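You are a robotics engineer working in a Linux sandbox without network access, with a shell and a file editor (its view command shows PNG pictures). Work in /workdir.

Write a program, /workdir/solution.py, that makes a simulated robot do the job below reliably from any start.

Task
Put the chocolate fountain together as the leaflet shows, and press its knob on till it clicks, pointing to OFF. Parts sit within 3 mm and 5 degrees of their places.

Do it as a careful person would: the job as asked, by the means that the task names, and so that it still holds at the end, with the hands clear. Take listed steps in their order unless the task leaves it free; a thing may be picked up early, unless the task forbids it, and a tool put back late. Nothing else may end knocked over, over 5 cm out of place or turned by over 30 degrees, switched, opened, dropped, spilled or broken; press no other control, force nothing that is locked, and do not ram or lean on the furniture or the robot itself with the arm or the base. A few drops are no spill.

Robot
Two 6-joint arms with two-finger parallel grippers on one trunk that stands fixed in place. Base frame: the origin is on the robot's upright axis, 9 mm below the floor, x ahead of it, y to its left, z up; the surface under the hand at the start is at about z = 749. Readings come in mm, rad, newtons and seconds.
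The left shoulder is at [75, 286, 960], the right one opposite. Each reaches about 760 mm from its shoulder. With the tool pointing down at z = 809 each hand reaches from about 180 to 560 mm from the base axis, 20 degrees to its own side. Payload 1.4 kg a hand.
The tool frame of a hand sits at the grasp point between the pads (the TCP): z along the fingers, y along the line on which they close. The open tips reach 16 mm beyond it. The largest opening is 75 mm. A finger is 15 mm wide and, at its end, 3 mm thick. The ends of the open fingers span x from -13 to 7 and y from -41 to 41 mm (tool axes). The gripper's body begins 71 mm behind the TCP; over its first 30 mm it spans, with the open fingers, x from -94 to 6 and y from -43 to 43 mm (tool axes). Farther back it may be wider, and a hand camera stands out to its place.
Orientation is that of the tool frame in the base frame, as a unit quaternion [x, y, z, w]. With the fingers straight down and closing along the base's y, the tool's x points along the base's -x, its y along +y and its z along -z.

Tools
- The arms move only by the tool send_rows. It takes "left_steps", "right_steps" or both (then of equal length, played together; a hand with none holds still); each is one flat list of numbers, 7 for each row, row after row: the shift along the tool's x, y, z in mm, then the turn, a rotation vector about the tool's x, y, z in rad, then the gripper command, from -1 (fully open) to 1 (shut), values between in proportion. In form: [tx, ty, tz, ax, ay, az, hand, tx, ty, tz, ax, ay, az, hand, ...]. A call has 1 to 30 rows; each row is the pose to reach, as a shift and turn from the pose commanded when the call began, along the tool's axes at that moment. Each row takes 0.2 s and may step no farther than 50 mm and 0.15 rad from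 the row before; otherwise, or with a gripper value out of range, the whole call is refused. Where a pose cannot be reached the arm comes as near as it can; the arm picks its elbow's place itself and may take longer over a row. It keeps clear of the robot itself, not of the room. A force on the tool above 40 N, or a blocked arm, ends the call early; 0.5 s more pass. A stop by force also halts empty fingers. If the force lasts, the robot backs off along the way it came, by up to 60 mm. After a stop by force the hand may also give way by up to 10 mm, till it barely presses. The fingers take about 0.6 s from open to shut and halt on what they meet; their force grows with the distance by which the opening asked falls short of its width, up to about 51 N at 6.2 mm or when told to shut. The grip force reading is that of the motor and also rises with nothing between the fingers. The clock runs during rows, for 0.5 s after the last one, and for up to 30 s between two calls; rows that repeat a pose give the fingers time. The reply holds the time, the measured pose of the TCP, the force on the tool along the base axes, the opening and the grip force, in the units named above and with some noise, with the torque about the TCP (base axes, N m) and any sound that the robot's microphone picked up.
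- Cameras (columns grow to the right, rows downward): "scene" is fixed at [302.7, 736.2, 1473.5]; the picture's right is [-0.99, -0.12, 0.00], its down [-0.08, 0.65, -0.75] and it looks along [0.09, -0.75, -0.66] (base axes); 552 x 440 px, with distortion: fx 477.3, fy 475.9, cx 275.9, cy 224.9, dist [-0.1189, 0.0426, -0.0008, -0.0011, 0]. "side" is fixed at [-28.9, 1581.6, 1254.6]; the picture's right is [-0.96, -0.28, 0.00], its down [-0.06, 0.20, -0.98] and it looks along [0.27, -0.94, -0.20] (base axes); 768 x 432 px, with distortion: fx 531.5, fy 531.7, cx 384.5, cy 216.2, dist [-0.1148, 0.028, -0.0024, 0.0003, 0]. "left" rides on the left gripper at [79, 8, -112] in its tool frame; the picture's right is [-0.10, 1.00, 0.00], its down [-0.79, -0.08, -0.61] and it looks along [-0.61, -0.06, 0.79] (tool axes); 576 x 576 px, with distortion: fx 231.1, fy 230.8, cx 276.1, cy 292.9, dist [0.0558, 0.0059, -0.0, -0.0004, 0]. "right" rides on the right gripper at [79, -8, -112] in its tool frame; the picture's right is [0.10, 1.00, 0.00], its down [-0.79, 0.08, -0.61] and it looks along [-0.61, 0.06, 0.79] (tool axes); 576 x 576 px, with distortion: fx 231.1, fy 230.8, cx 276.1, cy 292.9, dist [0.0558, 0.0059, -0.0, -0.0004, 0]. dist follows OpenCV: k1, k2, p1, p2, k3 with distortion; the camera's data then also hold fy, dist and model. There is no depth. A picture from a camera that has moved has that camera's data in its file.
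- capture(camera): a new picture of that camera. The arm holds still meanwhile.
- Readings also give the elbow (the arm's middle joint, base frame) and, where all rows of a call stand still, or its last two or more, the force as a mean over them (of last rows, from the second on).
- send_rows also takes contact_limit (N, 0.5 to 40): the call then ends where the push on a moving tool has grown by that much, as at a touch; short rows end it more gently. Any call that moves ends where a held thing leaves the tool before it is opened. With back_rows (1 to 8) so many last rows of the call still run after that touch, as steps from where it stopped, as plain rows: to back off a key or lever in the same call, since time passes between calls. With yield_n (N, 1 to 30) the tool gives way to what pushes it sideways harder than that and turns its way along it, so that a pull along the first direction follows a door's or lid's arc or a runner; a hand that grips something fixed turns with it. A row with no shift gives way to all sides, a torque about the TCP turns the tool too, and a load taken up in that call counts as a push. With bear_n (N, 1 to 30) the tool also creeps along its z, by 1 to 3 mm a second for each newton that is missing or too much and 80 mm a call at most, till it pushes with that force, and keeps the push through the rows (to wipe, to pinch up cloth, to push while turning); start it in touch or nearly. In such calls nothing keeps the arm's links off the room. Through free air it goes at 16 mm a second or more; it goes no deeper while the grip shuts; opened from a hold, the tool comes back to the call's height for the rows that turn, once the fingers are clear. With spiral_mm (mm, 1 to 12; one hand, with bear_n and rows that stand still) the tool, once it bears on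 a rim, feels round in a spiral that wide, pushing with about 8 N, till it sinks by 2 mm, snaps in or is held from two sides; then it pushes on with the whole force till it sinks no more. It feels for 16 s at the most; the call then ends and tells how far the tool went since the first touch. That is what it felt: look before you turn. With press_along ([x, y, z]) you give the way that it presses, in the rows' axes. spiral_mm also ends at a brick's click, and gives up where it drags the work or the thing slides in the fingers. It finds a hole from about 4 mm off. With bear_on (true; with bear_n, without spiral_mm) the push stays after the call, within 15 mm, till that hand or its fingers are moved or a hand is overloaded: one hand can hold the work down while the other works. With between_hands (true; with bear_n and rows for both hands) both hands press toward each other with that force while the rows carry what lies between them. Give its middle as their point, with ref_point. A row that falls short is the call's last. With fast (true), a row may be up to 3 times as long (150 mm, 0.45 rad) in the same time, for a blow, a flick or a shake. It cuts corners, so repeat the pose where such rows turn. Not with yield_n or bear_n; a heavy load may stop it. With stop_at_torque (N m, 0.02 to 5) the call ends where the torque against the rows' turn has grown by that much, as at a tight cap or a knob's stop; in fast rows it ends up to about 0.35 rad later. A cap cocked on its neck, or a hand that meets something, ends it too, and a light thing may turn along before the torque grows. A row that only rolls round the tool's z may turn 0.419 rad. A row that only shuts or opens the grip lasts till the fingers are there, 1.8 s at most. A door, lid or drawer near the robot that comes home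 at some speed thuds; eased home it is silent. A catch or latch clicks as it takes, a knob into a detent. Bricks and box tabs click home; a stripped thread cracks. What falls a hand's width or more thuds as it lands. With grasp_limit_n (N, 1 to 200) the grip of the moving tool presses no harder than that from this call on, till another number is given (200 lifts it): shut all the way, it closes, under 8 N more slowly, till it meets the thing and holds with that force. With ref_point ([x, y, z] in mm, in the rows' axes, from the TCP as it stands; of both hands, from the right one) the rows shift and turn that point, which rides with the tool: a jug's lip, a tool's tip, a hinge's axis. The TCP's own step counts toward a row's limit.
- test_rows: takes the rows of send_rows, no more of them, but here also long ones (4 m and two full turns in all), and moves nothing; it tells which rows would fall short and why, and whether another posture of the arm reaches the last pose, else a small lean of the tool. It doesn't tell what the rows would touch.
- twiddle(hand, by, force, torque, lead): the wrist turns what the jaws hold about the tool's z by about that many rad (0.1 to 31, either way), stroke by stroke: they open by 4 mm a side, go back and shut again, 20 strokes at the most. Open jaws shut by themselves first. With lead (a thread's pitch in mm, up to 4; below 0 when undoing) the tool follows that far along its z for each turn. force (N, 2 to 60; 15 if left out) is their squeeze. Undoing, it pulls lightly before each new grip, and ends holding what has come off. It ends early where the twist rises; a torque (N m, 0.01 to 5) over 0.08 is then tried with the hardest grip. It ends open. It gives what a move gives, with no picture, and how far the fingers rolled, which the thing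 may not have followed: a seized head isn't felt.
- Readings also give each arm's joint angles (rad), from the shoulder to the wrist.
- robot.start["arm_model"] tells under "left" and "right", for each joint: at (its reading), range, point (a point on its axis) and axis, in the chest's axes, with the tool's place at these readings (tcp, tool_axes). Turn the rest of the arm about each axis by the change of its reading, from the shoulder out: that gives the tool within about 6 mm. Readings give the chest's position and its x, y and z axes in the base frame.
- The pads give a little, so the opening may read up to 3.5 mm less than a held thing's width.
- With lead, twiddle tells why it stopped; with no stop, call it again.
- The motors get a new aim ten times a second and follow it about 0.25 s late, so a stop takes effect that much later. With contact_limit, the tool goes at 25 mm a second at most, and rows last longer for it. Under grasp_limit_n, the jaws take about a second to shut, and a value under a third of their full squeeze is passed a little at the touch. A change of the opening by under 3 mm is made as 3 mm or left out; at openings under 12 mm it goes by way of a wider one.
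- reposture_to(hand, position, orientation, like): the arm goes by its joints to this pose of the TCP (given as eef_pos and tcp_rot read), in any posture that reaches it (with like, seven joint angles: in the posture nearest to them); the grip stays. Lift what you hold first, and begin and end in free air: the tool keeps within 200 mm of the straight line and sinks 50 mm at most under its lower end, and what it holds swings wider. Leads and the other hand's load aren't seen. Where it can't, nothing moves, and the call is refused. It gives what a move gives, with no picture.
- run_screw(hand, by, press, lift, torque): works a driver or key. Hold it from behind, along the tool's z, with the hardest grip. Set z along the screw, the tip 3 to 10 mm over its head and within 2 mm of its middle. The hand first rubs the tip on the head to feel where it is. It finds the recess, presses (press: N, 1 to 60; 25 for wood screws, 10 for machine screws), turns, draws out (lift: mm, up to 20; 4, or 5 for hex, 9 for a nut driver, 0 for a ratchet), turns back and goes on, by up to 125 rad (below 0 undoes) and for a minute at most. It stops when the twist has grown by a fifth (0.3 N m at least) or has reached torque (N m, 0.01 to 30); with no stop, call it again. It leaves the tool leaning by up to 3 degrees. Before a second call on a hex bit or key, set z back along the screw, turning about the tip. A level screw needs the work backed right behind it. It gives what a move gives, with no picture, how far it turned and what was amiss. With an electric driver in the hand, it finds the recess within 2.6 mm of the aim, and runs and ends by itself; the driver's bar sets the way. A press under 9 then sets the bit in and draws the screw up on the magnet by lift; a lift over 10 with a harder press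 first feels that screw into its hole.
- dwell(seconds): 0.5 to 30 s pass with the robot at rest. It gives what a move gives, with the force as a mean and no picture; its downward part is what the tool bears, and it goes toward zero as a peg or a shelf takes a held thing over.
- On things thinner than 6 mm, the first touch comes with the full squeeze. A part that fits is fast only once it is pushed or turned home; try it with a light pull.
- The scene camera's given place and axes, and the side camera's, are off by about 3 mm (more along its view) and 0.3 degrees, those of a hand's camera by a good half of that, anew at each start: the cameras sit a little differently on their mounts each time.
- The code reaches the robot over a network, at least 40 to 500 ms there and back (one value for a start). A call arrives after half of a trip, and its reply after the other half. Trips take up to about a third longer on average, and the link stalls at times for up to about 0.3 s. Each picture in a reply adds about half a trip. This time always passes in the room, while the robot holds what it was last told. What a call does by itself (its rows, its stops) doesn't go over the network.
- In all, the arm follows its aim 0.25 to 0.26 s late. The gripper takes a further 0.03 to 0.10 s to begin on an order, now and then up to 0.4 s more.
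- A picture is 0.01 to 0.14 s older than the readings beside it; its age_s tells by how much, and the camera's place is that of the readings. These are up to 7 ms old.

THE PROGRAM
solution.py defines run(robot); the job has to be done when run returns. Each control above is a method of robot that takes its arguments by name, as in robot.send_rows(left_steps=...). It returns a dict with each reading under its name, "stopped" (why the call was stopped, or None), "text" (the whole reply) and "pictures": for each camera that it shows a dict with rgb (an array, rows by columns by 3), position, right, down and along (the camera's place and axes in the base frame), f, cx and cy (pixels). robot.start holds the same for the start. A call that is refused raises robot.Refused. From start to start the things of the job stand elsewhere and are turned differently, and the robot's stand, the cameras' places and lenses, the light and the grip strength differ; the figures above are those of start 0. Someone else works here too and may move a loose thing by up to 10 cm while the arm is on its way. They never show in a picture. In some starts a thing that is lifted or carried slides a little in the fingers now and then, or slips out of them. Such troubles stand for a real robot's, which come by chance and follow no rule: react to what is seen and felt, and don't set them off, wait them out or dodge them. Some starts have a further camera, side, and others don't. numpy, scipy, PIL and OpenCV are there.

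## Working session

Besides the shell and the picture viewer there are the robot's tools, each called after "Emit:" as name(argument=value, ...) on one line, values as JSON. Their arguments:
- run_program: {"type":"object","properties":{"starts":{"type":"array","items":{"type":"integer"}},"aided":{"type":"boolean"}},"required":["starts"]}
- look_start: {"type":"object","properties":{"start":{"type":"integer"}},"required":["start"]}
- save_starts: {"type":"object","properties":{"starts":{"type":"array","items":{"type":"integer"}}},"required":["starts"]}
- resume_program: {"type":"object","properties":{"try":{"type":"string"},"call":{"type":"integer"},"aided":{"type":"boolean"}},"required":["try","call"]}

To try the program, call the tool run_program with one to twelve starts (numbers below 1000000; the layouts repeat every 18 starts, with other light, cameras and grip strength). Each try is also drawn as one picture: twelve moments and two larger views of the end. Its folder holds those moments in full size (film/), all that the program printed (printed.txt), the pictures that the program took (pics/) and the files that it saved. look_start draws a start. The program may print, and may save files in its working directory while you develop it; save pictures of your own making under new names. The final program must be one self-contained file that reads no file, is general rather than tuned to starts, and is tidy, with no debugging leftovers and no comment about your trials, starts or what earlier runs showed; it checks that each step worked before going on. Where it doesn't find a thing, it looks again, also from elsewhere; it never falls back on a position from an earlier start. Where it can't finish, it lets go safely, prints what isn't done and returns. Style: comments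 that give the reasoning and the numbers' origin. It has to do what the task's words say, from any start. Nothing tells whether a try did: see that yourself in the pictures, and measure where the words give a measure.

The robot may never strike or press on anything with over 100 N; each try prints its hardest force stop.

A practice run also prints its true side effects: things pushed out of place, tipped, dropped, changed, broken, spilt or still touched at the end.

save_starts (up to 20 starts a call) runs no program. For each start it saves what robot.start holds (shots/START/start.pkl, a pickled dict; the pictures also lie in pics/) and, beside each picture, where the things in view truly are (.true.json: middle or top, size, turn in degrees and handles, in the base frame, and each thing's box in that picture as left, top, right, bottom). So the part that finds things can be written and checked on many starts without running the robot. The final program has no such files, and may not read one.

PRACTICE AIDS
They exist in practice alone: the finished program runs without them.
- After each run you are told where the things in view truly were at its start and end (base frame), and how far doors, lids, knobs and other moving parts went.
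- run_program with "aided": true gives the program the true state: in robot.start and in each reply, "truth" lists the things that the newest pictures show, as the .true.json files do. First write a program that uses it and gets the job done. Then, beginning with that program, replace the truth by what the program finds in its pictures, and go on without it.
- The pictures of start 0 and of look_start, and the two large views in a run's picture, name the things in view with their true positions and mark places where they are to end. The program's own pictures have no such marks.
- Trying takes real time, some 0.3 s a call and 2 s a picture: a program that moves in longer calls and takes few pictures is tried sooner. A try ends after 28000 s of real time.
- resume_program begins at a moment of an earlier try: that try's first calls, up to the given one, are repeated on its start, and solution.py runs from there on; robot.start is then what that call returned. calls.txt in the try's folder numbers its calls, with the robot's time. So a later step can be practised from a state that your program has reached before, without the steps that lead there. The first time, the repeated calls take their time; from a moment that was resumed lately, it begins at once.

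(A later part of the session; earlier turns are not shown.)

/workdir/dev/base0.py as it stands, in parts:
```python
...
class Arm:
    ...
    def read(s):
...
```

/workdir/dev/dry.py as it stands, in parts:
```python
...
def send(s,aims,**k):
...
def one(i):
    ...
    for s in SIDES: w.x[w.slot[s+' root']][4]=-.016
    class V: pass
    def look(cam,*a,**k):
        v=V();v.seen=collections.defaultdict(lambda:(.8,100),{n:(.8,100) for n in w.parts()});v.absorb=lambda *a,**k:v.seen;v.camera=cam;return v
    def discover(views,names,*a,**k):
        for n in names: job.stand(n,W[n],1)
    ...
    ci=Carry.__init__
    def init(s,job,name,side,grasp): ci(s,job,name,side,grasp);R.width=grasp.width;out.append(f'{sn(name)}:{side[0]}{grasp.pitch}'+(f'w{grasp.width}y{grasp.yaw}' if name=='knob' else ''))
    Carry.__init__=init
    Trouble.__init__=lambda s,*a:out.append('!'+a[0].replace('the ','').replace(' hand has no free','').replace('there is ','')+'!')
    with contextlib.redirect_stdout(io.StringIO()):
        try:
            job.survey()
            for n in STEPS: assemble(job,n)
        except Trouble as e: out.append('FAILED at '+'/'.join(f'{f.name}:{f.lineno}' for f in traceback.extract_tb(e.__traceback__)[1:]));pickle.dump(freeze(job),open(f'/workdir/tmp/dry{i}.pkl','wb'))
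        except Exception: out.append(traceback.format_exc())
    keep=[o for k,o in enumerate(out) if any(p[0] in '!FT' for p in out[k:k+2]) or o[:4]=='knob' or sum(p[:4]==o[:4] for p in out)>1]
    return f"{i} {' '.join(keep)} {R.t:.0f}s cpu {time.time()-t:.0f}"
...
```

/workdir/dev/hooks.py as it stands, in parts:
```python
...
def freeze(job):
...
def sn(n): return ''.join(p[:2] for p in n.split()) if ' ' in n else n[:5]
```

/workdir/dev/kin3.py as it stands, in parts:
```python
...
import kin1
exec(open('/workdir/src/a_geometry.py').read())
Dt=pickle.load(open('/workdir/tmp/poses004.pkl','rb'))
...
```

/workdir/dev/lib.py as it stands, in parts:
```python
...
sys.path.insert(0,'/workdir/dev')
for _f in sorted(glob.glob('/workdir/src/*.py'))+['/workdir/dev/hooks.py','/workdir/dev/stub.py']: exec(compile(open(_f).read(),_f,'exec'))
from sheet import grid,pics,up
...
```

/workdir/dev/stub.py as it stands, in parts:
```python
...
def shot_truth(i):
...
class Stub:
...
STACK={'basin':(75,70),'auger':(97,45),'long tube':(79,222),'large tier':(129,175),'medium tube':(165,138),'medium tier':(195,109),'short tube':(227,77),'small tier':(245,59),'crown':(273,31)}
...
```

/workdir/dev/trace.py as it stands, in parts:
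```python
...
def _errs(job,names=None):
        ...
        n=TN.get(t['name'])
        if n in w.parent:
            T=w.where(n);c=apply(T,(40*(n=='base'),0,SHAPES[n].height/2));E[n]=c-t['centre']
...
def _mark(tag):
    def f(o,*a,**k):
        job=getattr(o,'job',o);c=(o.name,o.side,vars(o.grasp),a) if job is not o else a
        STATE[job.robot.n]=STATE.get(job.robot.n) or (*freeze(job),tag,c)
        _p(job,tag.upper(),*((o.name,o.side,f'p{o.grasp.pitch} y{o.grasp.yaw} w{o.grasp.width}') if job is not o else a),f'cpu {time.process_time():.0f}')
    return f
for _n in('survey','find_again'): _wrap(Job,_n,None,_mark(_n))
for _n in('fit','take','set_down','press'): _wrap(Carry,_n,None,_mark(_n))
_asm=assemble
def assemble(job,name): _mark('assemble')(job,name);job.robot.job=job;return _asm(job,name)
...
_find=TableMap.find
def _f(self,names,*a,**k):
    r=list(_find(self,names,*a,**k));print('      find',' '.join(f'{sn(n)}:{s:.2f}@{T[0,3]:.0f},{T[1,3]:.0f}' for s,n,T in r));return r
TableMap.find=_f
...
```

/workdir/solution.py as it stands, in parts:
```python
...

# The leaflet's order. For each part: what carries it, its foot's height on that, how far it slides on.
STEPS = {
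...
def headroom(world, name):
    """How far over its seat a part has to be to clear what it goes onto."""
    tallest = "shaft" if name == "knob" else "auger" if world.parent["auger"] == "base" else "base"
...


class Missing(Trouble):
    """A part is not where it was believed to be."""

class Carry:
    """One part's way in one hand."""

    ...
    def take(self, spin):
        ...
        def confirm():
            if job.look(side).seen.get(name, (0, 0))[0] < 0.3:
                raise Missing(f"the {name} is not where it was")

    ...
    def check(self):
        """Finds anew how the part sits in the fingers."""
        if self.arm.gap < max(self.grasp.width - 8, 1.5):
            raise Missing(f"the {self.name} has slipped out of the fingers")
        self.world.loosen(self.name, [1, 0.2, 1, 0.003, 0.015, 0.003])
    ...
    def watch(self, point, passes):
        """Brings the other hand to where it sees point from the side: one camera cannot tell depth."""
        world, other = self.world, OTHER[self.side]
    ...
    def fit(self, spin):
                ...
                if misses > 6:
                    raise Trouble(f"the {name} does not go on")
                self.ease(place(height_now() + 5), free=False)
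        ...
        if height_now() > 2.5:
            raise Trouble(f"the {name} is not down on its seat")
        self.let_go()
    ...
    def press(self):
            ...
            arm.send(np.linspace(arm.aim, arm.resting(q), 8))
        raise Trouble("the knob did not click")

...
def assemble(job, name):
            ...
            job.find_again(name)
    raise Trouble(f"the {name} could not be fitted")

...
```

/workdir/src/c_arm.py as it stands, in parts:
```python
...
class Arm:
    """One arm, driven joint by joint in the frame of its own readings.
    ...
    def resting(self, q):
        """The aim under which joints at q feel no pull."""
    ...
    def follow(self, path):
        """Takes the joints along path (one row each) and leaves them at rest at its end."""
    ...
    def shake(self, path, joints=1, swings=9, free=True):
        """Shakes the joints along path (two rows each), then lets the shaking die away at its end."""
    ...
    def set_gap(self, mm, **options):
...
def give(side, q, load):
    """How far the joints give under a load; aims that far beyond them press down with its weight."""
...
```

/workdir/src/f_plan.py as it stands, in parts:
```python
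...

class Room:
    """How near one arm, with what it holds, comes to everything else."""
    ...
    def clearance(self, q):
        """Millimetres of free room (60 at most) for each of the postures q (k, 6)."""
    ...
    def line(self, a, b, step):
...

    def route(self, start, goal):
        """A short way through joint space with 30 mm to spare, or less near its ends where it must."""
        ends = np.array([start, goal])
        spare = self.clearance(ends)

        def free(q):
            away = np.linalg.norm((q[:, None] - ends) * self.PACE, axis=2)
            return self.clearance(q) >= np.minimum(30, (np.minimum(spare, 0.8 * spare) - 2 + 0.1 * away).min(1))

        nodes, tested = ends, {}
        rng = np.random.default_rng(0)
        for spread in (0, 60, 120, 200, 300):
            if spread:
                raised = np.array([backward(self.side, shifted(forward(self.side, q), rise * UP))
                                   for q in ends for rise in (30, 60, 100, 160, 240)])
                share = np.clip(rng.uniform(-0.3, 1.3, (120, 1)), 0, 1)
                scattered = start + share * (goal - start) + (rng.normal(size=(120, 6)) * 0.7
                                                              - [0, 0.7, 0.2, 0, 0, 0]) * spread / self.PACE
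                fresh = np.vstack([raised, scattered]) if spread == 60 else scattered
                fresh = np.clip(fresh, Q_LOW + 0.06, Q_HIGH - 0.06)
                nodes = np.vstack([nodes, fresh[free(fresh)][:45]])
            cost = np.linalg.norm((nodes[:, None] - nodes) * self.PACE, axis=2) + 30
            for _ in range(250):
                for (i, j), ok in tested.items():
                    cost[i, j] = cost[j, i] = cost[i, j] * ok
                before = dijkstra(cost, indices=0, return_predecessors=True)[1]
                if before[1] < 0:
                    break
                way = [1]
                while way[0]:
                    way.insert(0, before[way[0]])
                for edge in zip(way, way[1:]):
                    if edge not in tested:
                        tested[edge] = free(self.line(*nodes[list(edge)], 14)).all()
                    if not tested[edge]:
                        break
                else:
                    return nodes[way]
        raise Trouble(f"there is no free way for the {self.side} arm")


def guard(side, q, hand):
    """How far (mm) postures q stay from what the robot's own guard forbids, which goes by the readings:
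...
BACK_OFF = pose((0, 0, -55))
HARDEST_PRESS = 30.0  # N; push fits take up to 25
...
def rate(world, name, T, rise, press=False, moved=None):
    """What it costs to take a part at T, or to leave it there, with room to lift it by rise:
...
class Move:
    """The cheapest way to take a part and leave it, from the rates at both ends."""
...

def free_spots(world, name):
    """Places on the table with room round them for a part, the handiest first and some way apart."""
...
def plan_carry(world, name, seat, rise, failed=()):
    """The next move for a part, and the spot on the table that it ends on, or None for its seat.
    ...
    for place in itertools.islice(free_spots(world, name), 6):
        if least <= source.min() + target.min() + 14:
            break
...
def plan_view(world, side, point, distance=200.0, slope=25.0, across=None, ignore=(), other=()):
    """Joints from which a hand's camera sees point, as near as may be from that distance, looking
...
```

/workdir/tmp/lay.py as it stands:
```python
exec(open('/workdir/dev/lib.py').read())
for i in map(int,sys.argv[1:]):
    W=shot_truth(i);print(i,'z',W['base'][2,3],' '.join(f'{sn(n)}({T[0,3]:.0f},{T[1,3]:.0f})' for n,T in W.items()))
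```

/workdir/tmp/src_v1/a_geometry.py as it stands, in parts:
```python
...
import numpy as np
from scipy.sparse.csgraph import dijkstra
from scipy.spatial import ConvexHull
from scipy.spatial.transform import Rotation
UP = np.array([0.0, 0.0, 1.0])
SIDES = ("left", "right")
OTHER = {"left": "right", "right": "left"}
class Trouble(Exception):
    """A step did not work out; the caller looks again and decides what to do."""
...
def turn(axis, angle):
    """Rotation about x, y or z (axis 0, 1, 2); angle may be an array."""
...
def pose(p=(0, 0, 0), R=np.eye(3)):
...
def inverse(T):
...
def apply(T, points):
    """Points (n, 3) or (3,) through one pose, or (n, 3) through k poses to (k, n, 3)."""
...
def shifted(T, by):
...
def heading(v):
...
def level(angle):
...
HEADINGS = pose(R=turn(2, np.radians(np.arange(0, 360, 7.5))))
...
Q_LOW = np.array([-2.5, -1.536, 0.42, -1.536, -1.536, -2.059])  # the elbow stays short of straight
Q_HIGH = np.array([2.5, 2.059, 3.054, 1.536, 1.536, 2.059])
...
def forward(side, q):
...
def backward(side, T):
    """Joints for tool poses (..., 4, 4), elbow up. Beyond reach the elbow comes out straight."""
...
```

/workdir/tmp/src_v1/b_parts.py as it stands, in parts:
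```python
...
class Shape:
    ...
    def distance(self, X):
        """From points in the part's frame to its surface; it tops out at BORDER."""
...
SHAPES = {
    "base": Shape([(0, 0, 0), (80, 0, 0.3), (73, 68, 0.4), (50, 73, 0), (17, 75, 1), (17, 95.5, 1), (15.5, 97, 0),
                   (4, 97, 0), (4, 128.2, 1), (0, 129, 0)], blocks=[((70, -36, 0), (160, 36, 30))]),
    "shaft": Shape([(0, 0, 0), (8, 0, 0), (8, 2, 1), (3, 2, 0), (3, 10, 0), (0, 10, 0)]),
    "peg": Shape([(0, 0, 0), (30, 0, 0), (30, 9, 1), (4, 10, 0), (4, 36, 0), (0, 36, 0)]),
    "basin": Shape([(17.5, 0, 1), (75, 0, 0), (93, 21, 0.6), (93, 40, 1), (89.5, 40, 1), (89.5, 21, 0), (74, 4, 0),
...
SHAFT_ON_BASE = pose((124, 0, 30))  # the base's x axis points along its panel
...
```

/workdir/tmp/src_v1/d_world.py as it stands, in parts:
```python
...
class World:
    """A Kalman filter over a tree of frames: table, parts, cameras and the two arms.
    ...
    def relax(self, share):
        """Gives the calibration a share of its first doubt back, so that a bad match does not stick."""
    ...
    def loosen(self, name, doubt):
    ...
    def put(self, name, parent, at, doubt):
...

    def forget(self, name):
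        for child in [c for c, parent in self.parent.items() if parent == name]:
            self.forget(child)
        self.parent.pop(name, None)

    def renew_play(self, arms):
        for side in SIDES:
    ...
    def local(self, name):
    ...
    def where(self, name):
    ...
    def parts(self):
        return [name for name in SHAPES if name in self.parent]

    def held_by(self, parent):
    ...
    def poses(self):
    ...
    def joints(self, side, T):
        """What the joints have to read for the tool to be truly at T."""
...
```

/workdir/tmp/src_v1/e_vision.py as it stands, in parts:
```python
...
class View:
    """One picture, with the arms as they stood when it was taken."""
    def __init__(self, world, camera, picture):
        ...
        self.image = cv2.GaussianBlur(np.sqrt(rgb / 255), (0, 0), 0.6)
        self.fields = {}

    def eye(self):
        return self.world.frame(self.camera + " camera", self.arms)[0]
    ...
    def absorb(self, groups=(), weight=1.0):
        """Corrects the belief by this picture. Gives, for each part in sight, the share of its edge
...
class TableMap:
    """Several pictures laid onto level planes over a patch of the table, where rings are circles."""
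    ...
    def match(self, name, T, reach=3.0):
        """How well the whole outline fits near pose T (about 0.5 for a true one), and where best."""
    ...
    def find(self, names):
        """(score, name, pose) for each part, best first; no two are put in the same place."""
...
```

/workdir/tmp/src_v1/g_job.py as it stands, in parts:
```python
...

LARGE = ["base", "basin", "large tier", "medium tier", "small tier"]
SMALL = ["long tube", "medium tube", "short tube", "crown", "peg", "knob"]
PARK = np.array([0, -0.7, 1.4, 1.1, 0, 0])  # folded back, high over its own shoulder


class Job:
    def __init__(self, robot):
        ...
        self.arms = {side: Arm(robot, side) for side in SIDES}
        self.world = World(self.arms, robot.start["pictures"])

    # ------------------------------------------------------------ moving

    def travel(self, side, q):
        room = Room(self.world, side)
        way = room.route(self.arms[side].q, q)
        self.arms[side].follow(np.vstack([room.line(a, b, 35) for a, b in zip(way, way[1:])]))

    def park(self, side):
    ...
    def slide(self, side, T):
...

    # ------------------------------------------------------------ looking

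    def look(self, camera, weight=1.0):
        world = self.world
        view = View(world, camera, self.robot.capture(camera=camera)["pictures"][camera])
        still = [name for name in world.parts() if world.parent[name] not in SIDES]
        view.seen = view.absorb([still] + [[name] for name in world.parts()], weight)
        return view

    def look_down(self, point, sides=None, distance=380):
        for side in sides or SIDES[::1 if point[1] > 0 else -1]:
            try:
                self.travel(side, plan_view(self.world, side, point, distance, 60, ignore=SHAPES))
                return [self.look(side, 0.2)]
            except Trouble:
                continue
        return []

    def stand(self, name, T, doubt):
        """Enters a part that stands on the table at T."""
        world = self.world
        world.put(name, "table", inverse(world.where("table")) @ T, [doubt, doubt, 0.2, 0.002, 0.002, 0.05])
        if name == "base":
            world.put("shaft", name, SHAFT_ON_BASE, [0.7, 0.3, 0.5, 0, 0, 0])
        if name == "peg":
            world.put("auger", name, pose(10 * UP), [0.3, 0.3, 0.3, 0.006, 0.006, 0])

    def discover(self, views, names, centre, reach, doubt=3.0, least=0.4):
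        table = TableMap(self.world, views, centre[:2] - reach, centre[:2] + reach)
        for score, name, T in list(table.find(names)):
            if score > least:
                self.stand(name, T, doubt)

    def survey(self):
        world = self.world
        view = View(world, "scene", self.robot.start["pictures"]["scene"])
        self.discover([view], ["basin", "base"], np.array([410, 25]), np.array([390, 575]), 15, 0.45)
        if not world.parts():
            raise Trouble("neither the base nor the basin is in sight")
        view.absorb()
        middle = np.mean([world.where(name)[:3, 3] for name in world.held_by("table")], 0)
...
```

View /workdir/tmp/a.png

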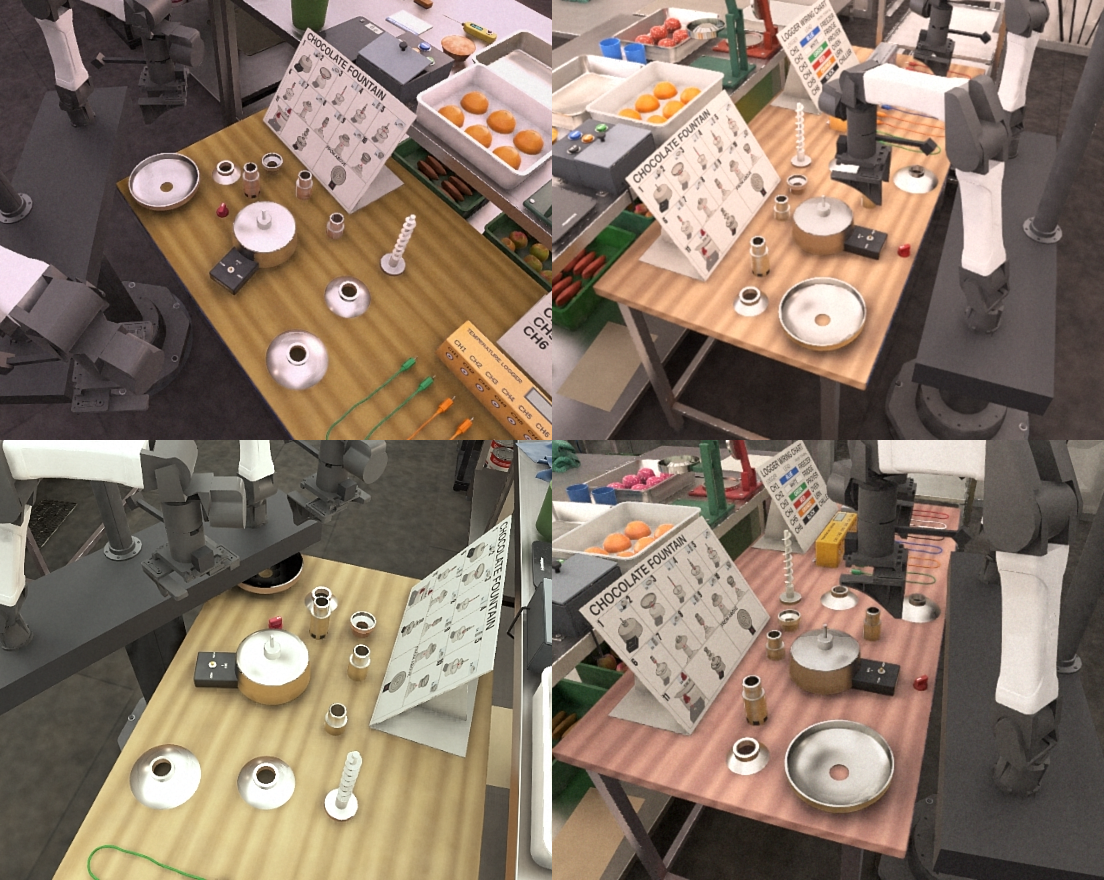

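```bash
cd /workdir && python3 - <<'EOF'
t=open('src/g_job.py').read()
a=t.index('    # ------------------------------------------------------------ looking')
t=t[:a]+'''    # ------------------------------------------------------------ looking

    def look(self, camera, weight=1.0, focus=None, doubt=None):
        """Takes a picture into the belief. The part named by focus may have shifted by about doubt
        since it was last seen; that is believed only if it makes for a clearly better match."""
        world = self.world
        view = View(world, camera, self.robot.capture(camera=camera)["pictures"][camera])
        world.renew_play(view.arms)
        before = world.x.copy(), world.P.copy()
        groups = [[name for name in world.parts() if world.parent[name] not in SIDES]] + [[name] for name in world.parts()]
        view.seen = view.absorb(groups, weight)
        if view.share(focus) < 0.75:
            steady = world.x, world.P, view.seen
            share, (world.x, world.P) = view.share(focus), before
            world.loosen(focus, doubt)
            view.seen = view.absorb([[name for name in groups[0] if name != focus], [focus]], weight)
            if not max(share + 0.12, 0.42) < view.share(focus) < 1.01:
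                world.x, world.P, view.seen = steady
        for name in world.held_by("table"):
            if view.share(name, 45) < 0.2:
                self.doubtful.add(name)
            elif 0.45 < view.share(name, 45) < 1.01:
                self.doubtful.discard(name)
        return view

    def look_down(self, point, sides=None, distance=380):
        for side in sides or SIDES[::1 if point[1] > 0 else -1]:
            try:
                if not self.world.held_by(side):
                    if not self.world.held_by(OTHER[side]):
                        self.park(OTHER[side])
                    self.travel(side, plan_view(self.world, side, point, distance, 60, ignore=SHAPES))
                    return [self.look(side, 0.2)]
            except Trouble:
                continue
        return []

    def stand(self, name, T, doubt):
        """Enters a part that stands on the table at T."""
        world = self.world
        world.put(name, "table", inverse(world.where("table")) @ T, [doubt, doubt, 0.2, 0.002, 0.002, 0.05])
        self.doubtful.discard(name)
        if name == "base" and "shaft" not in world.parent:
            world.put("shaft", name, SHAFT_ON_BASE, [0.7, 0.3, 0.5, 0, 0, 0])
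        if name == "peg" and "auger" not in world.parent:
            world.put("auger", name, pose(10 * UP), [0.3, 0.3, 0.3, 0.006, 0.006, 0])

    def discover(self, views, names, centre, reach, doubt=3.0, least=0.4):
        table = TableMap(self.world, views, centre[:2] - reach, centre[:2] + reach)
        for score, name, T in list(table.find(names)):
            if score > least:
                self.stand(name, T, doubt)

    def survey(self):
        """Finds all parts, and calibrates both arms on them."""
        world = self.world
        view = View(world, "scene", self.robot.start["pictures"]["scene"])
        middle = centre = apply(world.where("table"), (410, 0, 0))  # of all that the arms can reach
        self.discover([view], ["basin", "base"], middle, np.array([390, 600]), 15, 0.45)
        if world.parts():
            view.absorb()
            middle = np.mean([world.where(name)[:3, 3] for name in world.held_by("table")], 0)
            centre = world.where(world.parts()[0])[:3, 3]
        views = [view for side in SIDES for view in self.look_down(middle, [side])]
        for dy, dx in itertools.product((-340, -150, 50, 250), (-120, 170)):
            views += self.look_down(centre + (dx, dy, 0))
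        # The better the arms are known, the better the pictures agree, and the other way round.
        for share, least in ((0.3, 0.35), (0.15, 0.4), (0.05, 0.4)):
            for name in world.parts():
                world.parent.pop(name)
            for names in (LARGE, SMALL):
                self.discover(views, names, centre, SPREAD, least=least)
                world.relax(share)
                for view in sorted(views, key=lambda view: -sum(a * n for a, n in view.seen.values())):
                    view.seen = view.absorb([world.parts()] + [[name] for name in names if name in world.parent], 0.5)
        world.covered = np.zeros((0, 2))
        for name in LARGE + SMALL:
            if name not in world.parts():
                self.hunt(name, centre, SPREAD, views)
        world.unseen = 0.0

    def hunt(self, name, centre, reach, views):
        """Looks for a part within reach of centre: by turns at the likeliest place and at a new one."""
        world, visited, fresh = self.world, [], []
        ring = [centre + 0.5 * np.r_[reach, 0] * level(k * 2.4) for k in range(6)]  # 2.4 rad apart spreads them evenly
        while ring:
            table = TableMap(world, views + fresh, centre[:2] - reach, centre[:2] + reach)
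            score, _, T = next(table.find([name]), (0, name, None))
            close_looks = sum(np.linalg.norm(point - T[:3, 3]) < 70 for point in visited) if score > 0.2 else 2
            if score > 0.4 and close_looks:
                self.stand(name, T, 3.0)
                for view in fresh:
                    view.absorb([[name]], 0.5)
                return
            visited.append(ring.pop() if close_looks else T[:3, 3])
            fresh += self.look_down(visited[-1], distance=280)
        raise Trouble(f"the {name} is nowhere to be seen")

    def find_again(self, name):
        """Looks for a part that is not where it was. Till it is found, the arms keep above its height."""
        world = self.world
        was, table = world.where(name)[:3, 3], world.where("table")[2, 3]
        tops = {part: T[2, 3] + SHAPES[part].height - table for part, T in world.poses().items()}
        world.parent.pop(name)
        world.unseen = max(top for part, top in tops.items() if part not in world.parts())
        self.hunt(name, was, np.array([200, 200]), self.look_down(was, distance=320))
        world.unseen = 0.0
'''
t=t.replace('''        self.world = World(self.arms, robot.start["pictures"])
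''','''        self.world = World(self.arms, robot.start["pictures"])
        self.doubtful = set()  # parts that were not seen where they should have been
''').replace('''PARK = ''','''SPREAD = np.array([400, 560])  # how far from the base, along x and y, parts are looked for
PARK = ''')
open('src/g_job.py','w').write(t)

def sub(f,a,b,n=1):
    t=open(f).read();assert t.count(a)>=1,(f,a);open(f,'w').write(t.replace(a,b) if n==0 else t.replace(a,b,n))
f='src/d_world.py'
sub(f,'''    def forget(self, name):
        for child in [c for c, parent in self.parent.items() if parent == name]:
            self.forget(child)
        self.parent.pop(name, None)

''','')
sub(f,'''        return [name for name in SHAPES if name in self.parent]
''','''        return [name for name in SHAPES if self.bottom(name) in self.parent]

    def bottom(self, name):
        """The lowest part of the stack that a part is in."""
        return self.bottom(self.parent[name]) if self.parent.get(name) in SHAPES else name
''')
f='src/e_vision.py'
sub(f,'''        self.fields = {}

    def eye(self):''','''        self.fields, self.seen = {}, {}

    def share(self, name, points=20):
        """The share of a part's edge points that were found, or 2 if too few of them are in sight to tell."""
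        share, count = self.seen.get(name, (0, 0))
        return share if count >= points else 2

    def eye(self):''')
EOF
cat > src/h_carry.py <<'EOF'
# ---------------------------------------------------------------- taking and fitting a part

# The leaflet's order. For each part: what carries it, its foot's height on that, how far it slides on.
STEPS = {
    "basin": ("base", 75, 22),
    "auger": ("base", 97, 32),
    "long tube": ("base", 79, 18),
    "large tier": ("long tube", 50, 30 + 20),
    "medium tube": ("long tube", 86, 14),
    "medium tier": ("medium tube", 30, 30),
    "short tube": ("medium tube", 62, 14),
    "small tier": ("short tube", 18, 30),
    "crown": ("short tube", 46, 14),
    "knob": ("shaft", 2, 8),
}


def on_carrier(name):
    return pose(STEPS[name][1] * UP, turn(2, np.pi))  # OFF lies toward the base's middle


def seat(world, name):
    carrier = STEPS[name][0]
    return (world.where(carrier) if world.bottom(carrier) == "base" else seat(world, carrier)) @ on_carrier(name)


def headroom(world, name):
    """How far over its seat a part has to be to clear what it goes onto."""
    tallest = "shaft" if name == "knob" else "auger" if world.parent["auger"] == "base" else "base"
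    return world.where(tallest)[2, 3] + SHAPES[tallest].height - seat(world, name)[2, 3]


class Missing(Trouble):
    """A part is not where it was believed to be."""

    def __init__(self, job, name):
        super().__init__(f"the {name} is not where it was")
        job.doubtful.add(job.world.bottom(name))


class Carry:
    """One part's way in one hand."""

    SHOVED = [14, 14, 0, 0, 0, 0.25]  # mm and rad by which a part on the table is searched for in a picture
    SLID = [4, 0.3, 4, 0.01, 0.09, 0.01]  # the same between the pads, where it can slide and swing

    def __init__(self, job, name, move):
        self.job, self.world, self.arm = job, job.world, job.arms[move.side]
        self.name, self.side, self.move, self.grasp = name, move.side, move, move.grasp
        self.cameras = [move.side]
        self.origin = None

    def confirm(self):
        if self.job.look(self.side, focus=self.world.bottom(self.name), doubt=self.SHOVED).share(self.name) < 0.33:
            raise Missing(self.job, self.name)

    def grip(self):
        job, world, arm, name, side = self.job, self.world, self.arm, self.name, self.side

        def goal():
            return world.where(name) @ self.move.take @ self.grasp.hold

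        arm.set_gap(self.grasp.gap)
        planned = goal()
        job.travel(side, world.joints(side, planned @ BACK_OFF))
        world.loosen(world.bottom(name), [1, 1, 0, 0, 0, 0.03])
        self.confirm()
        if np.linalg.norm(apply(goal(), -50 * UP) - apply(planned, -50 * UP)) > 15:
            raise Missing(job, name)
        job.slide(side, goal() @ pose((0, 0, -18)))
        self.confirm()
        for _ in range(4):
            if np.linalg.norm(job.ease(side, goal())) < (1.0 if name == "knob" else 1.8):
                break
        arm.set_gap(0)
        if abs(arm.gap - self.grasp.width) > 4:
            raise Missing(job, name)

    def take(self):
        job, world, arm, name, side = self.job, self.world, self.arm, self.name, self.side
        self.grip()
        # The pads centre the part between them; along them it stays where it stood.
        self.origin = world.where(name) @ self.move.take
        held = inverse(self.grasp.hold)
        held[[0, 2], 3] = (inverse(world.where(side)) @ self.origin)[[0, 2], 3]
        world.put(name, side, held @ inverse(self.move.put), [1.5, 1, 1.5, 0.03, 0.03, 0.03])
        arm.load = SHAPES[name].kg, apply(held, UP * SHAPES[name].height / 2)
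        start = world.where(side)
        if name == "auger":  # straight up, or its light peg would come along
            job.ease(side, shifted(start, 35 * UP), swings=2, free=False)
        job.slide(side, shifted(start, 55 * UP))
        self.check()

    def holding(self):
        return self.world.parent.get(self.name) == self.side and self.arm.gap > max(self.grasp.width - 8, 1.2)

    def check(self):
        """Finds anew how the part sits in the fingers."""
        if not self.holding():
            raise Trouble(f"the {self.name} has slipped out of the fingers")
        self.world.loosen(self.name, [1, 0.2, 1, 0.003, 0.015, 0.003])
        return [self.job.look(camera, focus=self.name, doubt=self.SLID) for camera in self.cameras]

    def tool_for(self, T):
        return T @ inverse(self.world.local(self.name))

    def ease(self, T, **how):
        return self.job.ease(self.side, self.tool_for(T), self.world.local(self.name)[:3, 3], **how)

    def watch(self, point, passes):
        """Brings the other hand to where it sees point from the side: one camera cannot tell depth."""
        world, other = self.world, OTHER[self.side]
        sweep = [world.joints(self.side, self.tool_for(T)) for T in passes]
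        through = ["knob", "shaft"] if self.name == "knob" else SHAPES
        try:
            self.job.travel(other, plan_view(world, other, point, 180, 20, heading(world.where(self.side)[:3, 2]), through, sweep))
            self.cameras = [self.side, other]
        except Trouble:
            pass

    def threaded(self):
        return self.name != "knob" and self.world.parent["auger"] == "base"

    def over_seat(self, height):
        world = self.world
        T = shifted(seat(world, self.name), height * UP)
        if self.threaded():  # the auger leans a little on its pin: meet its tip, then draw it upright
            tip = apply(world.where("auger"), UP * SHAPES["auger"].height)
            upright = max(headroom(world, self.name) - 62, STEPS[self.name][2] + 5)
            T[:2, 3] += (tip - T[:3, 3])[:2] * np.interp(height, [upright, max(headroom(world, self.name) - 32, upright + 1)], [0, 1])
        return T

    def height(self):
        return (self.world.where(self.name) - seat(self.world, self.name))[2, 3]

    def line_up(self, height, within, free=False):
        views = self.check()
        stack = [name for name in self.world.parts() if self.world.bottom(name) == "base"]
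        shares = [view.share(name) for view in views for name in stack if view.share(name) < 2]
        if shares and max(shares) < 0.35:
            raise Missing(self.job, "base")
        for _ in range(4):
            if np.linalg.norm((self.world.where(self.name) - self.over_seat(height))[:3, 3] * [1, 1, 0.3]) < within:
                break
            self.ease(self.over_seat(height), free=free)

    def fit(self):
        job, world, name = self.job, self.world, self.name
        top, gate = headroom(world, name) + 8, STEPS[name][2] + 5
        if name == "knob":  # from right above it would hide its shaft
            job.travel(self.side, world.joints(self.side, self.tool_for(self.over_seat(6)) @ BACK_OFF))
            self.watch(self.over_seat(12)[:3, 3], [self.over_seat(0)])
            self.check()
            self.ease(self.over_seat(top))
        else:
            job.travel(self.side, world.joints(self.side, self.tool_for(self.over_seat(top + 10))))
            self.ease(self.over_seat(top))
            self.watch(self.over_seat(top + 10)[:3, 3], [self.over_seat(0), self.over_seat(top / 2)])
        self.line_up(top, 1.5, True)
        # Down in stages. The soft arm lets a part that catches stay behind with a push of a few newtons.
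        marks = list(np.linspace(top, gate, int((top - gate) / 28) + 2)[1:]) + [gate - 20] * (gate > 20) + [-3]
        misses = 0
        while marks:
            if self.ease(self.over_seat(marks[0]), swings=5, free=False)[2] < 8.5:
                if marks.pop(0) == gate:
                    if top - gate > 70:
                        self.watch(self.over_seat(gate)[:3, 3], [self.over_seat(h) for h in (0, top / 2, top)])
                    self.line_up(gate, 0.7 if name in ("auger", "knob") else 1.0, not self.threaded())
            else:
                misses += 1
                if misses > 5:
                    raise Trouble(f"the {name} does not go on")
                self.ease(self.over_seat(self.height() + 5), free=False)
                self.line_up(self.height(), 0.7)
        self.arm.load = Arm.EMPTY
        if name == "knob":
            self.press()
        else:
            self.ease(self.over_seat(-3), swings=4, free=False)
        self.check()
        if self.height() > 4:
            raise Trouble(f"the {name} is not down on its seat")
        self.let_go()
        world.put(name, STEPS[name][0], on_carrier(name), [0.4, 0.4, 0.5, 0.01, 0.01, 0.03])
        self.back_off()

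    def press(self):
        """Pushes straight down, harder and harder, till the click is heard."""
        arm = self.arm
        q, clicks = arm.q.copy(), arm.clicks
        try:
            for newtons in np.arange(4, HARDEST_PRESS + 1, 2):
                arm.push = give(self.side, q, (newtons / 9.81, apply(self.world.local(self.name), 5 * UP)))
                arm.shake([q], swings=2, free=False)
                if arm.clicks > clicks:
                    return
        finally:
            arm.push = np.zeros(6)
            arm.send(np.linspace(arm.aim, arm.resting(q), 8))
        raise Trouble("the knob did not click")

    def set_down(self, T):
        self.job.travel(self.side, self.world.joints(self.side, self.tool_for(shifted(T, 30 * UP))))
        self.check()
        self.ease(shifted(T, 4 * UP))
        self.arm.load = Arm.EMPTY
        self.ease(shifted(T, -2 * UP), swings=4, free=False)
        at = self.world.where(self.name)
        self.let_go()
        self.job.stand(self.name, pose([*at[:2, 3], T[2, 3]], turn(2, heading(at[:, 0]))), 2)
        self.back_off()

    def let_go(self):
        self.arm.send([self.arm.resting(self.arm.q)])
        self.arm.set_gap(self.grasp.gap)

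    def back_off(self):
        self.job.slide(self.side, self.world.where(self.side) @ BACK_OFF)
        for camera in self.cameras:
            self.job.look(camera)

    def give_up(self):
        """Ends with the hand empty and clear, and the part on the table."""
        job, world, name = self.job, self.world, self.name
        if self.holding():
            if np.linalg.norm((world.where(name) - seat(world, name))[:2, 3]) < 20:
                self.ease(self.over_seat(headroom(world, name) + 15), swings=2, free=False)
            job.park(OTHER[self.side])
            self.cameras = [self.side]
            self.set_down(self.origin @ inverse(self.move.put))
            return
        self.arm.load = Arm.EMPTY
        self.let_go()
        if world.parent.get(name) == self.side:
            job.stand(name, pose([*world.where(name)[:2, 3], world.where("table")[2, 3]]), 1)
            job.doubtful.add(name)
        if np.linalg.norm((world.where(name) @ self.move.take @ self.grasp.hold - world.where(self.side))[:3, 3]) < 30:
            job.slide(self.side, world.where(name) @ self.move.take @ self.grasp.hold @ BACK_OFF)


# ---------------------------------------------------------------- the job

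def tidy_belief(job):
    for name in sorted(job.doubtful):
        job.find_again(name)
    for side in SIDES:
        job.park(side)


def turn_base(job):
    """A panel that faces away is barely within reach once the basin is on. Then the bare base is turned
    a little by its boss: three of the HEADINGS' steps, 22.5 degrees, leave it well within the 30 allowed."""
    world = job.world
    base, finished = world.where("base"), {name: seat(world, name) for name in STEPS}
    others = np.vstack([apply(T, SHAPES[name].skin) for name, T in world.poses().items() if world.bottom(name) != "base"])
    boss, options = rate(world, "base", base, 10), []
    for k in (0, -3, 3, -2, 2):
        T = base @ HEADINGS[k]
        cost = rate(world, "knob", T @ SHAFT_ON_BASE @ on_carrier("knob"), 18, True,
                    {**finished, "base": T, "shaft": T @ SHAFT_ON_BASE}).min()
        if k == 0 and cost < 7:
            return
        if k == 0 or SHAPES["base"].distance(apply(inverse(T), others)).min() > 12:
            options.append((cost + 2 * bool(k), k))
    k = min(options)[1]
    move = Move("base", boss, np.roll(boss, -k, 2))
    if k == 0 or np.isinf(move.cost):
        return
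    carry = Carry(job, "base", move)
    carry.grip()
    base = world.where("base")
    hold = inverse(base) @ world.where(move.side)
    angles = np.linspace(0, heading(HEADINGS[k][:, 0]), 16)[1:]
    carry.arm.shake(world.joints(move.side, base @ pose(R=turn(2, angles)) @ hold), swings=4, free=False)
    at = world.where(move.side) @ inverse(hold)
    carry.let_go()
    job.stand("base", pose([*at[:2, 3], base[2, 3]], turn(2, heading(at[:, 0]))), 3)
    carry.back_off()


def assemble(job, name):
    world, failed = job.world, []
    for _ in range(7):
        tidy_belief(job)
        move, spot = plan_carry(world, name, seat(world, name), headroom(world, name) + 10, failed)
        carry = Carry(job, name, move)
        try:
            carry.take()
            if spot is None:
                carry.fit()
                job.park(OTHER[move.side])
                return
            carry.set_down(spot)
        except Trouble as trouble:
            if not isinstance(trouble, Missing):
                failed.append(move)
            carry.give_up()
    raise Trouble(f"the {name} could not be fitted")


def run(robot):
    job = Job(robot)
    job.survey()
    tidy_belief(job)
    turn_base(job)
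    for name in STEPS:
        assemble(job, name)
    tidy_belief(job)
EOF
sed -i 's/50, 30 + 20/50, 30/' src/h_carry.py
python3 - <<'EOF'
def sub(f,a,b,n=1):
    t=open(f).read();assert t.count(a)>=1,(f,a);open(f,'w').write(t.replace(a,b) if n==0 else t.replace(a,b,n))
f='/workdir/dev/dry.py'
sub(f,"""    class V: pass
""","""    class V:
        def share(s,*a): return .8
""")
sub(f,"""def init(s,job,name,side,grasp): ci(s,job,name,side,grasp);R.width=grasp.width;out.append(f'{sn(name)}:{side[0]}{grasp.pitch}'+(f'w{grasp.width}y{grasp.yaw}' if name=='knob' else ''))""",
"""def init(s,job,name,m): ci(s,job,name,m);R.width=m.grasp.width;out.append(f'{sn(name)}:{m.side[0]}{m.grasp.pitch}'+(f'w{m.grasp.width}y{np.degrees(heading(m.put[:,0])):.0f}' if name=='knob' else '')+f'/{m.cost:.0f}')""")
sub(f,"""            job.survey()
            for n in STEPS: assemble(job,n)
""","""            J=globals()['Job'];globals()['Job']=lambda r:job;run(R)
""")
sub(f,"o[:4]=='knob'","o[:4] in('knob','base') or o[-3:-2]=='/' and int(o[-2:])>12")
f='/workdir/dev/trace.py'
sub(f,"f'p{o.grasp.pitch} y{o.grasp.yaw} w{o.grasp.width}'","f'p{o.grasp.pitch} y{np.degrees(heading(o.move.put[:,0])):.0f} w{o.grasp.width} c{o.move.cost:.0f}'")
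sub(f,"(o.name,o.side,vars(o.grasp),a)","(o.name,o.side,{**vars(o.move),'grasp':vars(o.grasp)},a)")
sub(f,"for _n in('fit','take','set_down','press')","for _n in('fit','take','set_down','press','give_up')")
sub(f,"_asm=assemble","_tb=turn_base\ndef turn_base(job): _mark('turn_base')(job);job.robot.job=job;return _tb(job)\n_asm=assemble")
sub(f,"if n in w.parent:","if n in w.parts():")
sub(f,"r=list(_find(self,names,*a,**k));print('      find',' '.join(f'{sn(n)}:{s:.2f}@{T[0,3]:.0f},{T[1,3]:.0f}' for s,n,T in r));return r","r=list(_find(self,names,*a,**k));print('      find',' '.join(f'{sn(n)}:{s:.2f}@{T[0,3]:.0f},{T[1,3]:.0f}' for s,n,T in r));return iter(r)")
EOF
time python3 dev/dry.py 0 2 3 4 5 9 13 16
```

```text
0 lotu:l10/3 lotu:l70/3 knob:l-10w12y0/3 knob:r-25w32y112/9 868s cpu 19
2 knob:l30w32y-90/3 knob:l-15w32y-120/9 834s cpu 21
3 knob:r0w12y180/2 knob:l-15w32y-128/7 827s cpu 17
4 knob:r0w12y0/3 knob:l-25w32y-158/6 835s cpu 16
5 base:r25/1 knob:r-15w32y90/5 knob:l50w32y75/32 869s cpu 31
9 base:l25/1 knob:r45w12y180/2 knob:l-25w32y-120/10 871s cpu 17
13 base:r25/1 knob:r40w32y53/5 knob:r-25w32y112/10 885s cpu 20
16 base:l25/1 knob:r10w12y0/4 knob:r-25w32y120/9 864s cpu 18
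real	1m25.348s
user	2m36.358s
sys	0m1.648s
```

```bash
cd /workdir && cat > tmp/pk5.py <<'EOF'
exec(open('/workdir/dev/lib.py').read())
for i in (5,9,13,16):
  w=Stub(shot_truth(i));B=w.W['base'];w.W.pop('knob')
  for s in SIDES: w.cal[s][13]=-.016
  for n in STACK: w.W[n]=shifted(B,STACK[n][0]*UP)
  out=[]
  for d in (-26,-22.5,22.5,26):
    T=B@pose(R=turn(2,np.radians(d)));c=rate(w,'knob',T@SHAFT_ON_BASE@on_carrier('knob'),18,True,{'base':T,'shaft':T@SHAFT_ON_BASE});m=Move('knob',c,0*c)
    tool=T@SHAFT_ON_BASE@on_carrier('knob')@m.put@m.grasp.hold;q=w.joints(m.side,tool)
    out.append(f'{d}: {m.side[0]}{m.grasp.pitch} y{np.degrees(heading(m.put[:,0])):.0f} {m.cost:.1f} {q[2]:.2f}')
  print(i,' | '.join(out),'peg',w.W['peg'][:2,3])
EOF
python3 tmp/pk5.py; python3 tmp/lay.py 5
```

```text
5 -26: l-40 y0 nan 0.78 | -22.5: l-40 y0 nan 0.75 | 22.5: l-40 y0 nan 0.24 | 26: l-40 y0 nan 0.24 peg [ 644. -390.]
9 -26: l-40 y0 nan 1.60 | -22.5: l-40 y0 nan 1.59 | 22.5: l-40 y0 nan 1.37 | 26: l-40 y0 nan 1.33 peg [694. -66.]
13 -26: l-40 y0 nan 0.24 | -22.5: l-40 y0 nan 0.24 | 22.5: l-40 y0 nan 0.24 | 26: l-40 y0 nan 0.24 peg [ 625. -413.]
16 -26: l-40 y0 nan 1.53 | -22.5: l-40 y0 nan 1.52 | 22.5: l-40 y0 nan 1.28 | 26: l-40 y0 nan 1.25 peg [ 613. -342.]
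5 z 739.0 base(476,-113) shaft(600,-109) basin(386,105) lotu(446,-327) lati(342,-441) metu(345,-292) meti(502,-462) shtu(583,-246) smti(589,86) crown(310,-91) auger(644,-390) knob(362,-196) peg(644,-390)/workdir/tmp/pk5.py:8: RuntimeWarning: invalid value encountered in multiply
  T=B@pose(R=turn(2,np.radians(d)));c=rate(w,'knob',T@SHAFT_ON_BASE@on_carrier('knob'),18,True,{'base':T,'shaft':T@SHAFT_ON_BASE});m=Move('knob',c,0*c)
```

```bash
cd /workdir && sed -i 's/0\*c)/np.zeros_like(c))/' tmp/pk5.py && python3 tmp/pk5.py
```

```text
5 -26: r-35 y112 6.0 0.66 | -22.5: r-35 y105 6.7 0.84 | 22.5: l50 y75 28.2 0.55 | 26: l50 y75 26.1 0.79 peg [ 644. -390.]
9 -26: l-40 y0 inf 1.60 | -22.5: l-40 y0 inf 1.59 | 22.5: l-35 y-120 4.4 0.71 | 26: l-35 y-120 4.4 0.93 peg [694. -66.]
13 -26: r-35 y112 4.3 0.95 | -22.5: r-35 y112 4.6 0.78 | 22.5: l-40 y0 inf 0.24 | 26: l-40 y0 inf 0.24 peg [ 625. -413.]
16 -26: r-35 y120 4.1 0.94 | -22.5: r-35 y120 4.3 0.74 | 22.5: l-35 y-112 5.5 0.88 | 26: l-35 y-120 4.4 0.76 peg [ 613. -342.]
```

```bash
cd /workdir && sed -i 's/^    k = min(options)\[1\]/    import sys;print(options,file=sys.stderr)#DBG\n&/' src/h_carry.py && python3 dev/dry.py 5; sed -i '/#DBG/d' src/h_carry.py; python3 - <<'EOF'
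exec(open('/workdir/dev/lib.py').read())
W=shot_truth(5);T=W['base']@HEADINGS[-3]
for n,U in W.items(): print(n,SHAPES['base'].distance(apply(inverse(T)@U,SHAPES[n].skin)).min(),end='; ')
EOF
```

```text
5 base:r25/1 knob:r-15w32y90/5 knob:l50w32y75/32 869s cpu 29
base -36.4534912109375; shaft 3.521186722280639; basin 63.5; long tube 63.5; large tier 63.5; medium tube 63.5; medium tier 63.5; short tube 29.75505933311169; small tier 63.5; crown 62.49224853515625; auger 64.5; knob 45.0; peg 63.5; [(np.float64(inf), 0), (np.float64(7.6238569286842575), -3), (np.float64(7.46777876655221), 3), (np.float64(13.528221238344363), -2), (np.float64(13.714737179732108), 2)]
```

```bash
cd /workdir && cat > dev/ed.py <<'EOF'
def sub(f,a,b,n=1):
    f=f if '/' in f else '/workdir/src/'+{'a':'a_geometry','b':'b_parts','c':'c_arm','d':'d_world','e':'e_vision','f':'f_plan','g':'g_job','h':'h_carry','i':'i_run'}[f]+'.py'
    t=open(f).read();assert t.count(a)>=1,(f,a);open(f,'w').write(t.replace(a,b) if n==0 else t.replace(a,b,n))
EOF
python3 - <<'EOF'
exec(open('dev/ed.py').read())
sub('f','''def free_spots''','''def cheapest(name, rates):
    return Move(name, rates, rates).cost / 2


def free_spots''')
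sub('f','least <= source.min() + target.min() + 14','least <= cheapest(name, source) + cheapest(name, target) + 12')
sub('h','''        cost = rate(world, "knob", T @ SHAFT_ON_BASE @ on_carrier("knob"), 18, True,
                    {**finished, "base": T, "shaft": T @ SHAFT_ON_BASE}).min()
''','''        cost = cheapest("knob", rate(world, "knob", T @ SHAFT_ON_BASE @ on_carrier("knob"), 18, True,
                                     {**finished, "base": T, "shaft": T @ SHAFT_ON_BASE}))
''')
EOF
time timeout 570 python3 dev/dry.py 5 1 6 7 8 10 11 12 14 15 17 29 36 50 56 65 79 82
```

```text
5 base:r25/1 knob:r-30w32y105/12 824s cpu 15
1 knob:r-10w12y0/3 knob:r-25w32y135/6 851s cpu 22
6 knob:l50w32y23/8 802s cpu 12
7 knob:l-5w12y0/3 knob:l-15w32y-135/7 826s cpu 16
8 knob:l-25w32y-142/5 792s cpu 14
10 shtu:r-30/16 knob:r-5w12y0/4 !no free way for right arm! knob:r-15w12y0/6 !no free way for right arm! knob:l-5w12y0/4 knob:l-25w32y-120/8 920s cpu 51multiprocessing.pool.RemoteTraceback: 
"""
Traceback (most recent call last):
  File "/workdir/dev/dry.py", line 27, in one
    J=globals()['Job'];globals()['Job']=lambda r:job;run(R)
                                                     ~~~^^^
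  File "/workdir/src/h_carry.py", line 307, in run
    assemble(job, name)
    ~~~~~~~~^^^^^^^^^^^
  File "/workdir/src/h_carry.py", line 298, in assemble
    raise Trouble(f"the {name} could not be fitted")
Trouble: the knob could not be fitted

During handling of the above exception, another exception occurred:

Traceback (most recent call last):
  File "/workdir/dev/dry.py", line 28, in one
    except Trouble as e: out.append('FAILED at '+'/'.join(f'{f.name}:{f.lineno}' for f in traceback.extract_tb(e.__traceback__)[1:]));pickle.dump(freeze(job),open(f'/workdir/tmp/dry{i}.pkl','wb'))
                                                                                                                                      ~~~~~~~~~~~^^^^^^^^^^^^^^^^^^^^^^^^^^^^^^^^^^^^^^^^^^^^^^^^^^^
AttributeError: Can't get local object 'one.<locals>.look'
"""

The above exception was the direct cause of the following exception:

Traceback (most recent call last):
  File "/workdir/dev/dry.py", line 35, in <module>
    for r in p.imap(one,[int(a) for a in sys.argv[1:]] or LAYOUTS): print(r,flush=True)
             ~~~~~~^^^^^^^^^^^^^^^^^^^^^^^^^^^^^^^^^^^^^^^^^^^^^^^
AttributeError: Can't get local object 'one.<locals>.look'

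real	2m25.030s
user	4m44.507s
sys	0m1.738s
```

```bash
cd /workdir && python3 - <<'EOF'
exec(open('dev/ed.py').read())
f='/workdir/dev/dry.py'
sub(f,";pickle.dump(freeze(job),open(f'/workdir/tmp/dry{i}.pkl','wb'))","")
sub(f,"""    Trouble.__init__=lambda s,*a:out.append('!'+a[0].replace('the ','').replace(' hand has no free','').replace('there is ','')+'!')
""","""    def tr(s,*a):
        f=sys._getframe(1);x=''
        if f.f_code.co_name=='route':
            L=f.f_locals;x=f" {sys._getframe(3).f_code.co_name} {L['spare']}";fr=freeze(job);pickle.dump(((fr[0],fr[1],{}),L['self'].side,L['ends']),open(f'/workdir/tmp/dry{i}.pkl','wb'))
        out.append('!'+a[0].replace('the ','').replace(' hand has no free','').replace('there is ','')+x+'!')
    Trouble.__init__=tr
""")
EOF
time timeout 570 python3 dev/dry.py 10 11
```

```text
10 shtu:r-30/16 knob:r-5w12y0/4 !no free way for right arm set_down [23.8 30. ]! knob:r-15w12y0/6 !no free way for right arm set_down [21.1 30. ]! knob:l-5w12y0/4 knob:l-25w32y-120/8 920s cpu 48
11 knob:r0w12y0/2 !no free way for right arm set_down [42.3 30. ]! knob:r-10w12y0/2 !no free way for right arm set_down [42.2 30. ]! knob:r10w12y0/3 !no free way for right arm set_down [42.1 30. ]! knob:r30w32y23/4 !no free way for right arm set_down [41.3 30. ]! knob:r40w32y23/5 knob:r-25w32y135/5 !no free way for right arm fit [55.  32.8]! knob:r-25w32y135/10 !no free way for right arm fit [55.  32.8]! !knob could not be fitted! FAILED at run:307/assemble:298 1011s cpu 101
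real	1m41.830s
user	2m27.670s
sys	0m0.681s
```

```bash
cd /workdir && python3 - <<'EOF'
exec(open('dev/ed.py').read())
t=open('src/f_plan.py').read()
a=t.index('    def route(self');b=t.index('def guard')
t=t[:a]+'''    def route(self, start, goal):
        """A short way through joint space with 30 mm to spare, or less where it must.

        Trees are grown from both ends, first straight up, till they meet; then corners are cut.
        """
        ends = np.array([start, goal])
        spare, rng = self.clearance(ends), np.random.default_rng(0)

        def toward(a, b):
            """The postures on the line from a to b, as far as it is free."""
            q = self.line(a, b, 14)
            away = np.linalg.norm((q[:, None] - ends) * self.PACE, axis=2)
            needed = np.minimum(margin, (np.minimum(spare, 0.8 * spare) - 2 + margin / 300 * away).min(1))
            for i in range(0, len(q), 16):
                free = self.clearance(q[i:i + 16]) >= needed[i:i + 16]
                if not free.all():
                    return np.vstack([a, q[:i + free.argmin()]])
            return np.vstack([a, q])

        def grow(tree, target):
            branch = min(tree, key=lambda branch: np.linalg.norm((branch[-1] - target) * self.PACE))
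            q = toward(branch[-1], target)
            arrived = np.allclose(q[-1], target)
            tree.append(branch + [q[-1] if arrived else q[(len(q) - 1) * 3 // 4]])
            return arrived

        trees = [[start]], [[goal]]
        for k in range(900):
            margin, near = np.interp(k, [200, 600], [30, 12]), trees[k % 2][-1][-1]
            if k < 12:
                target = backward(self.side, shifted(forward(self.side, near), 40 * (k > 0) * UP))
            elif k % 14 < 2:
                target = PARK
            else:
                near = trees[k % 2][rng.integers(len(trees[k % 2]))][-1]
                target = near + (rng.normal(size=6) - [0, 0.6, 0.3, 0, 0, 0]) * rng.uniform(20, 160) / self.PACE
            grow(trees[k % 2], np.clip(target, Q_LOW + 0.04, Q_HIGH - 0.04))
            if grow(trees[1 - k % 2], trees[k % 2][-1][-1]):
                break
            trees[1 - k % 2].insert(0, trees[1 - k % 2].pop())
        else:
            raise Trouble(f"there is no free way for the {self.side} arm")
        way = trees[0][-1] + trees[1][-1][-2::-1]
        for k in range(4 * len(way) + 12):
            way = [way[0]] + [b for a, b in zip(way, way[1:]) if not np.allclose(a, b)]
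            if len(way) < 3:
                break
            i, j = np.sort(rng.choice(len(way) - 1, 2, replace=False))
            s, t = rng.random(2) * (k % 2)
            a, b = way[i] + s * (way[i + 1] - way[i]), way[j + 1] + t * (way[j] - way[j + 1])
            if np.allclose(toward(a, b)[-1], b):
                way[i + 1:j + 1] = a, b
        return np.array(way + [goal])


'''+t[b:]
t=t.replace('''class Room:''','''PARK = np.array([0, -0.7, 1.4, 1.1, 0, 0])  # folded back, high over its own shoulder


class Room:''')
open('src/f_plan.py','w').write(t)
sub('g','''PARK = np.array([0, -0.7, 1.4, 1.1, 0, 0])  # folded back, high over its own shoulder
''','')
sub('g','''        room = Room(self.world, side)
        way = room.route(self.arms[side].q, q)
        self.arms[side].follow(np.vstack([room.line(a, b, 35) for a, b in zip(way, way[1:])]))
''','''        room = Room(self.world, side)
        way = room.route(self.arms[side].q, q)
        self.arms[side].follow(np.vstack([room.line(a, b, 35) for a, b in zip(way, way[1:]) if not np.allclose(a, b)] or [q]))
''')
sub('a','from scipy.sparse.csgraph import dijkstra\n','')
EOF
time timeout 570 python3 dev/dry.py 10 11 12 14 15 17 29 36 50 56 65 79 82
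```

```text
10 shtu:r-30/16 knob:r-5w12y0/4 knob:r-15w32y120/7 !left view! 834s cpu 20
11 knob:r0w12y0/2 knob:r-25w32y135/5 836s cpu 19
12 metu:l60/14 metu:r50/2 knob:r10w12y180/2 knob:r-15w32y135/5 896s cpu 21
14 knob:r-25w32y112/12 !left view! 787s cpu 18
15 knob:r0w12y0/3 knob:r-25w32y112/8 857s cpu 19
17 knob:r-15w32y135/7 798s cpu 17
29 knob:r5w12y0/2 knob:r-25w32y158/6 839s cpu 21
36 knob:r-15w32y135/7 790s cpu 18
50 knob:r50w32y-112/7 knob:l-15w32y-135/5 843s cpu 19
56 knob:l30w32y-90/4 knob:l-30w32y-105/15 830s cpu 22
65 knob:r45w12y0/3 795s cpu 15
79 knob:r-25w32y128/8 788s cpu 18
82 lati:l60/13 shtu:r55/40 knob:l-25w32y-135/6 787s cpu 16
real	2m5.116s
user	3m57.952s
sys	0m2.111s
```

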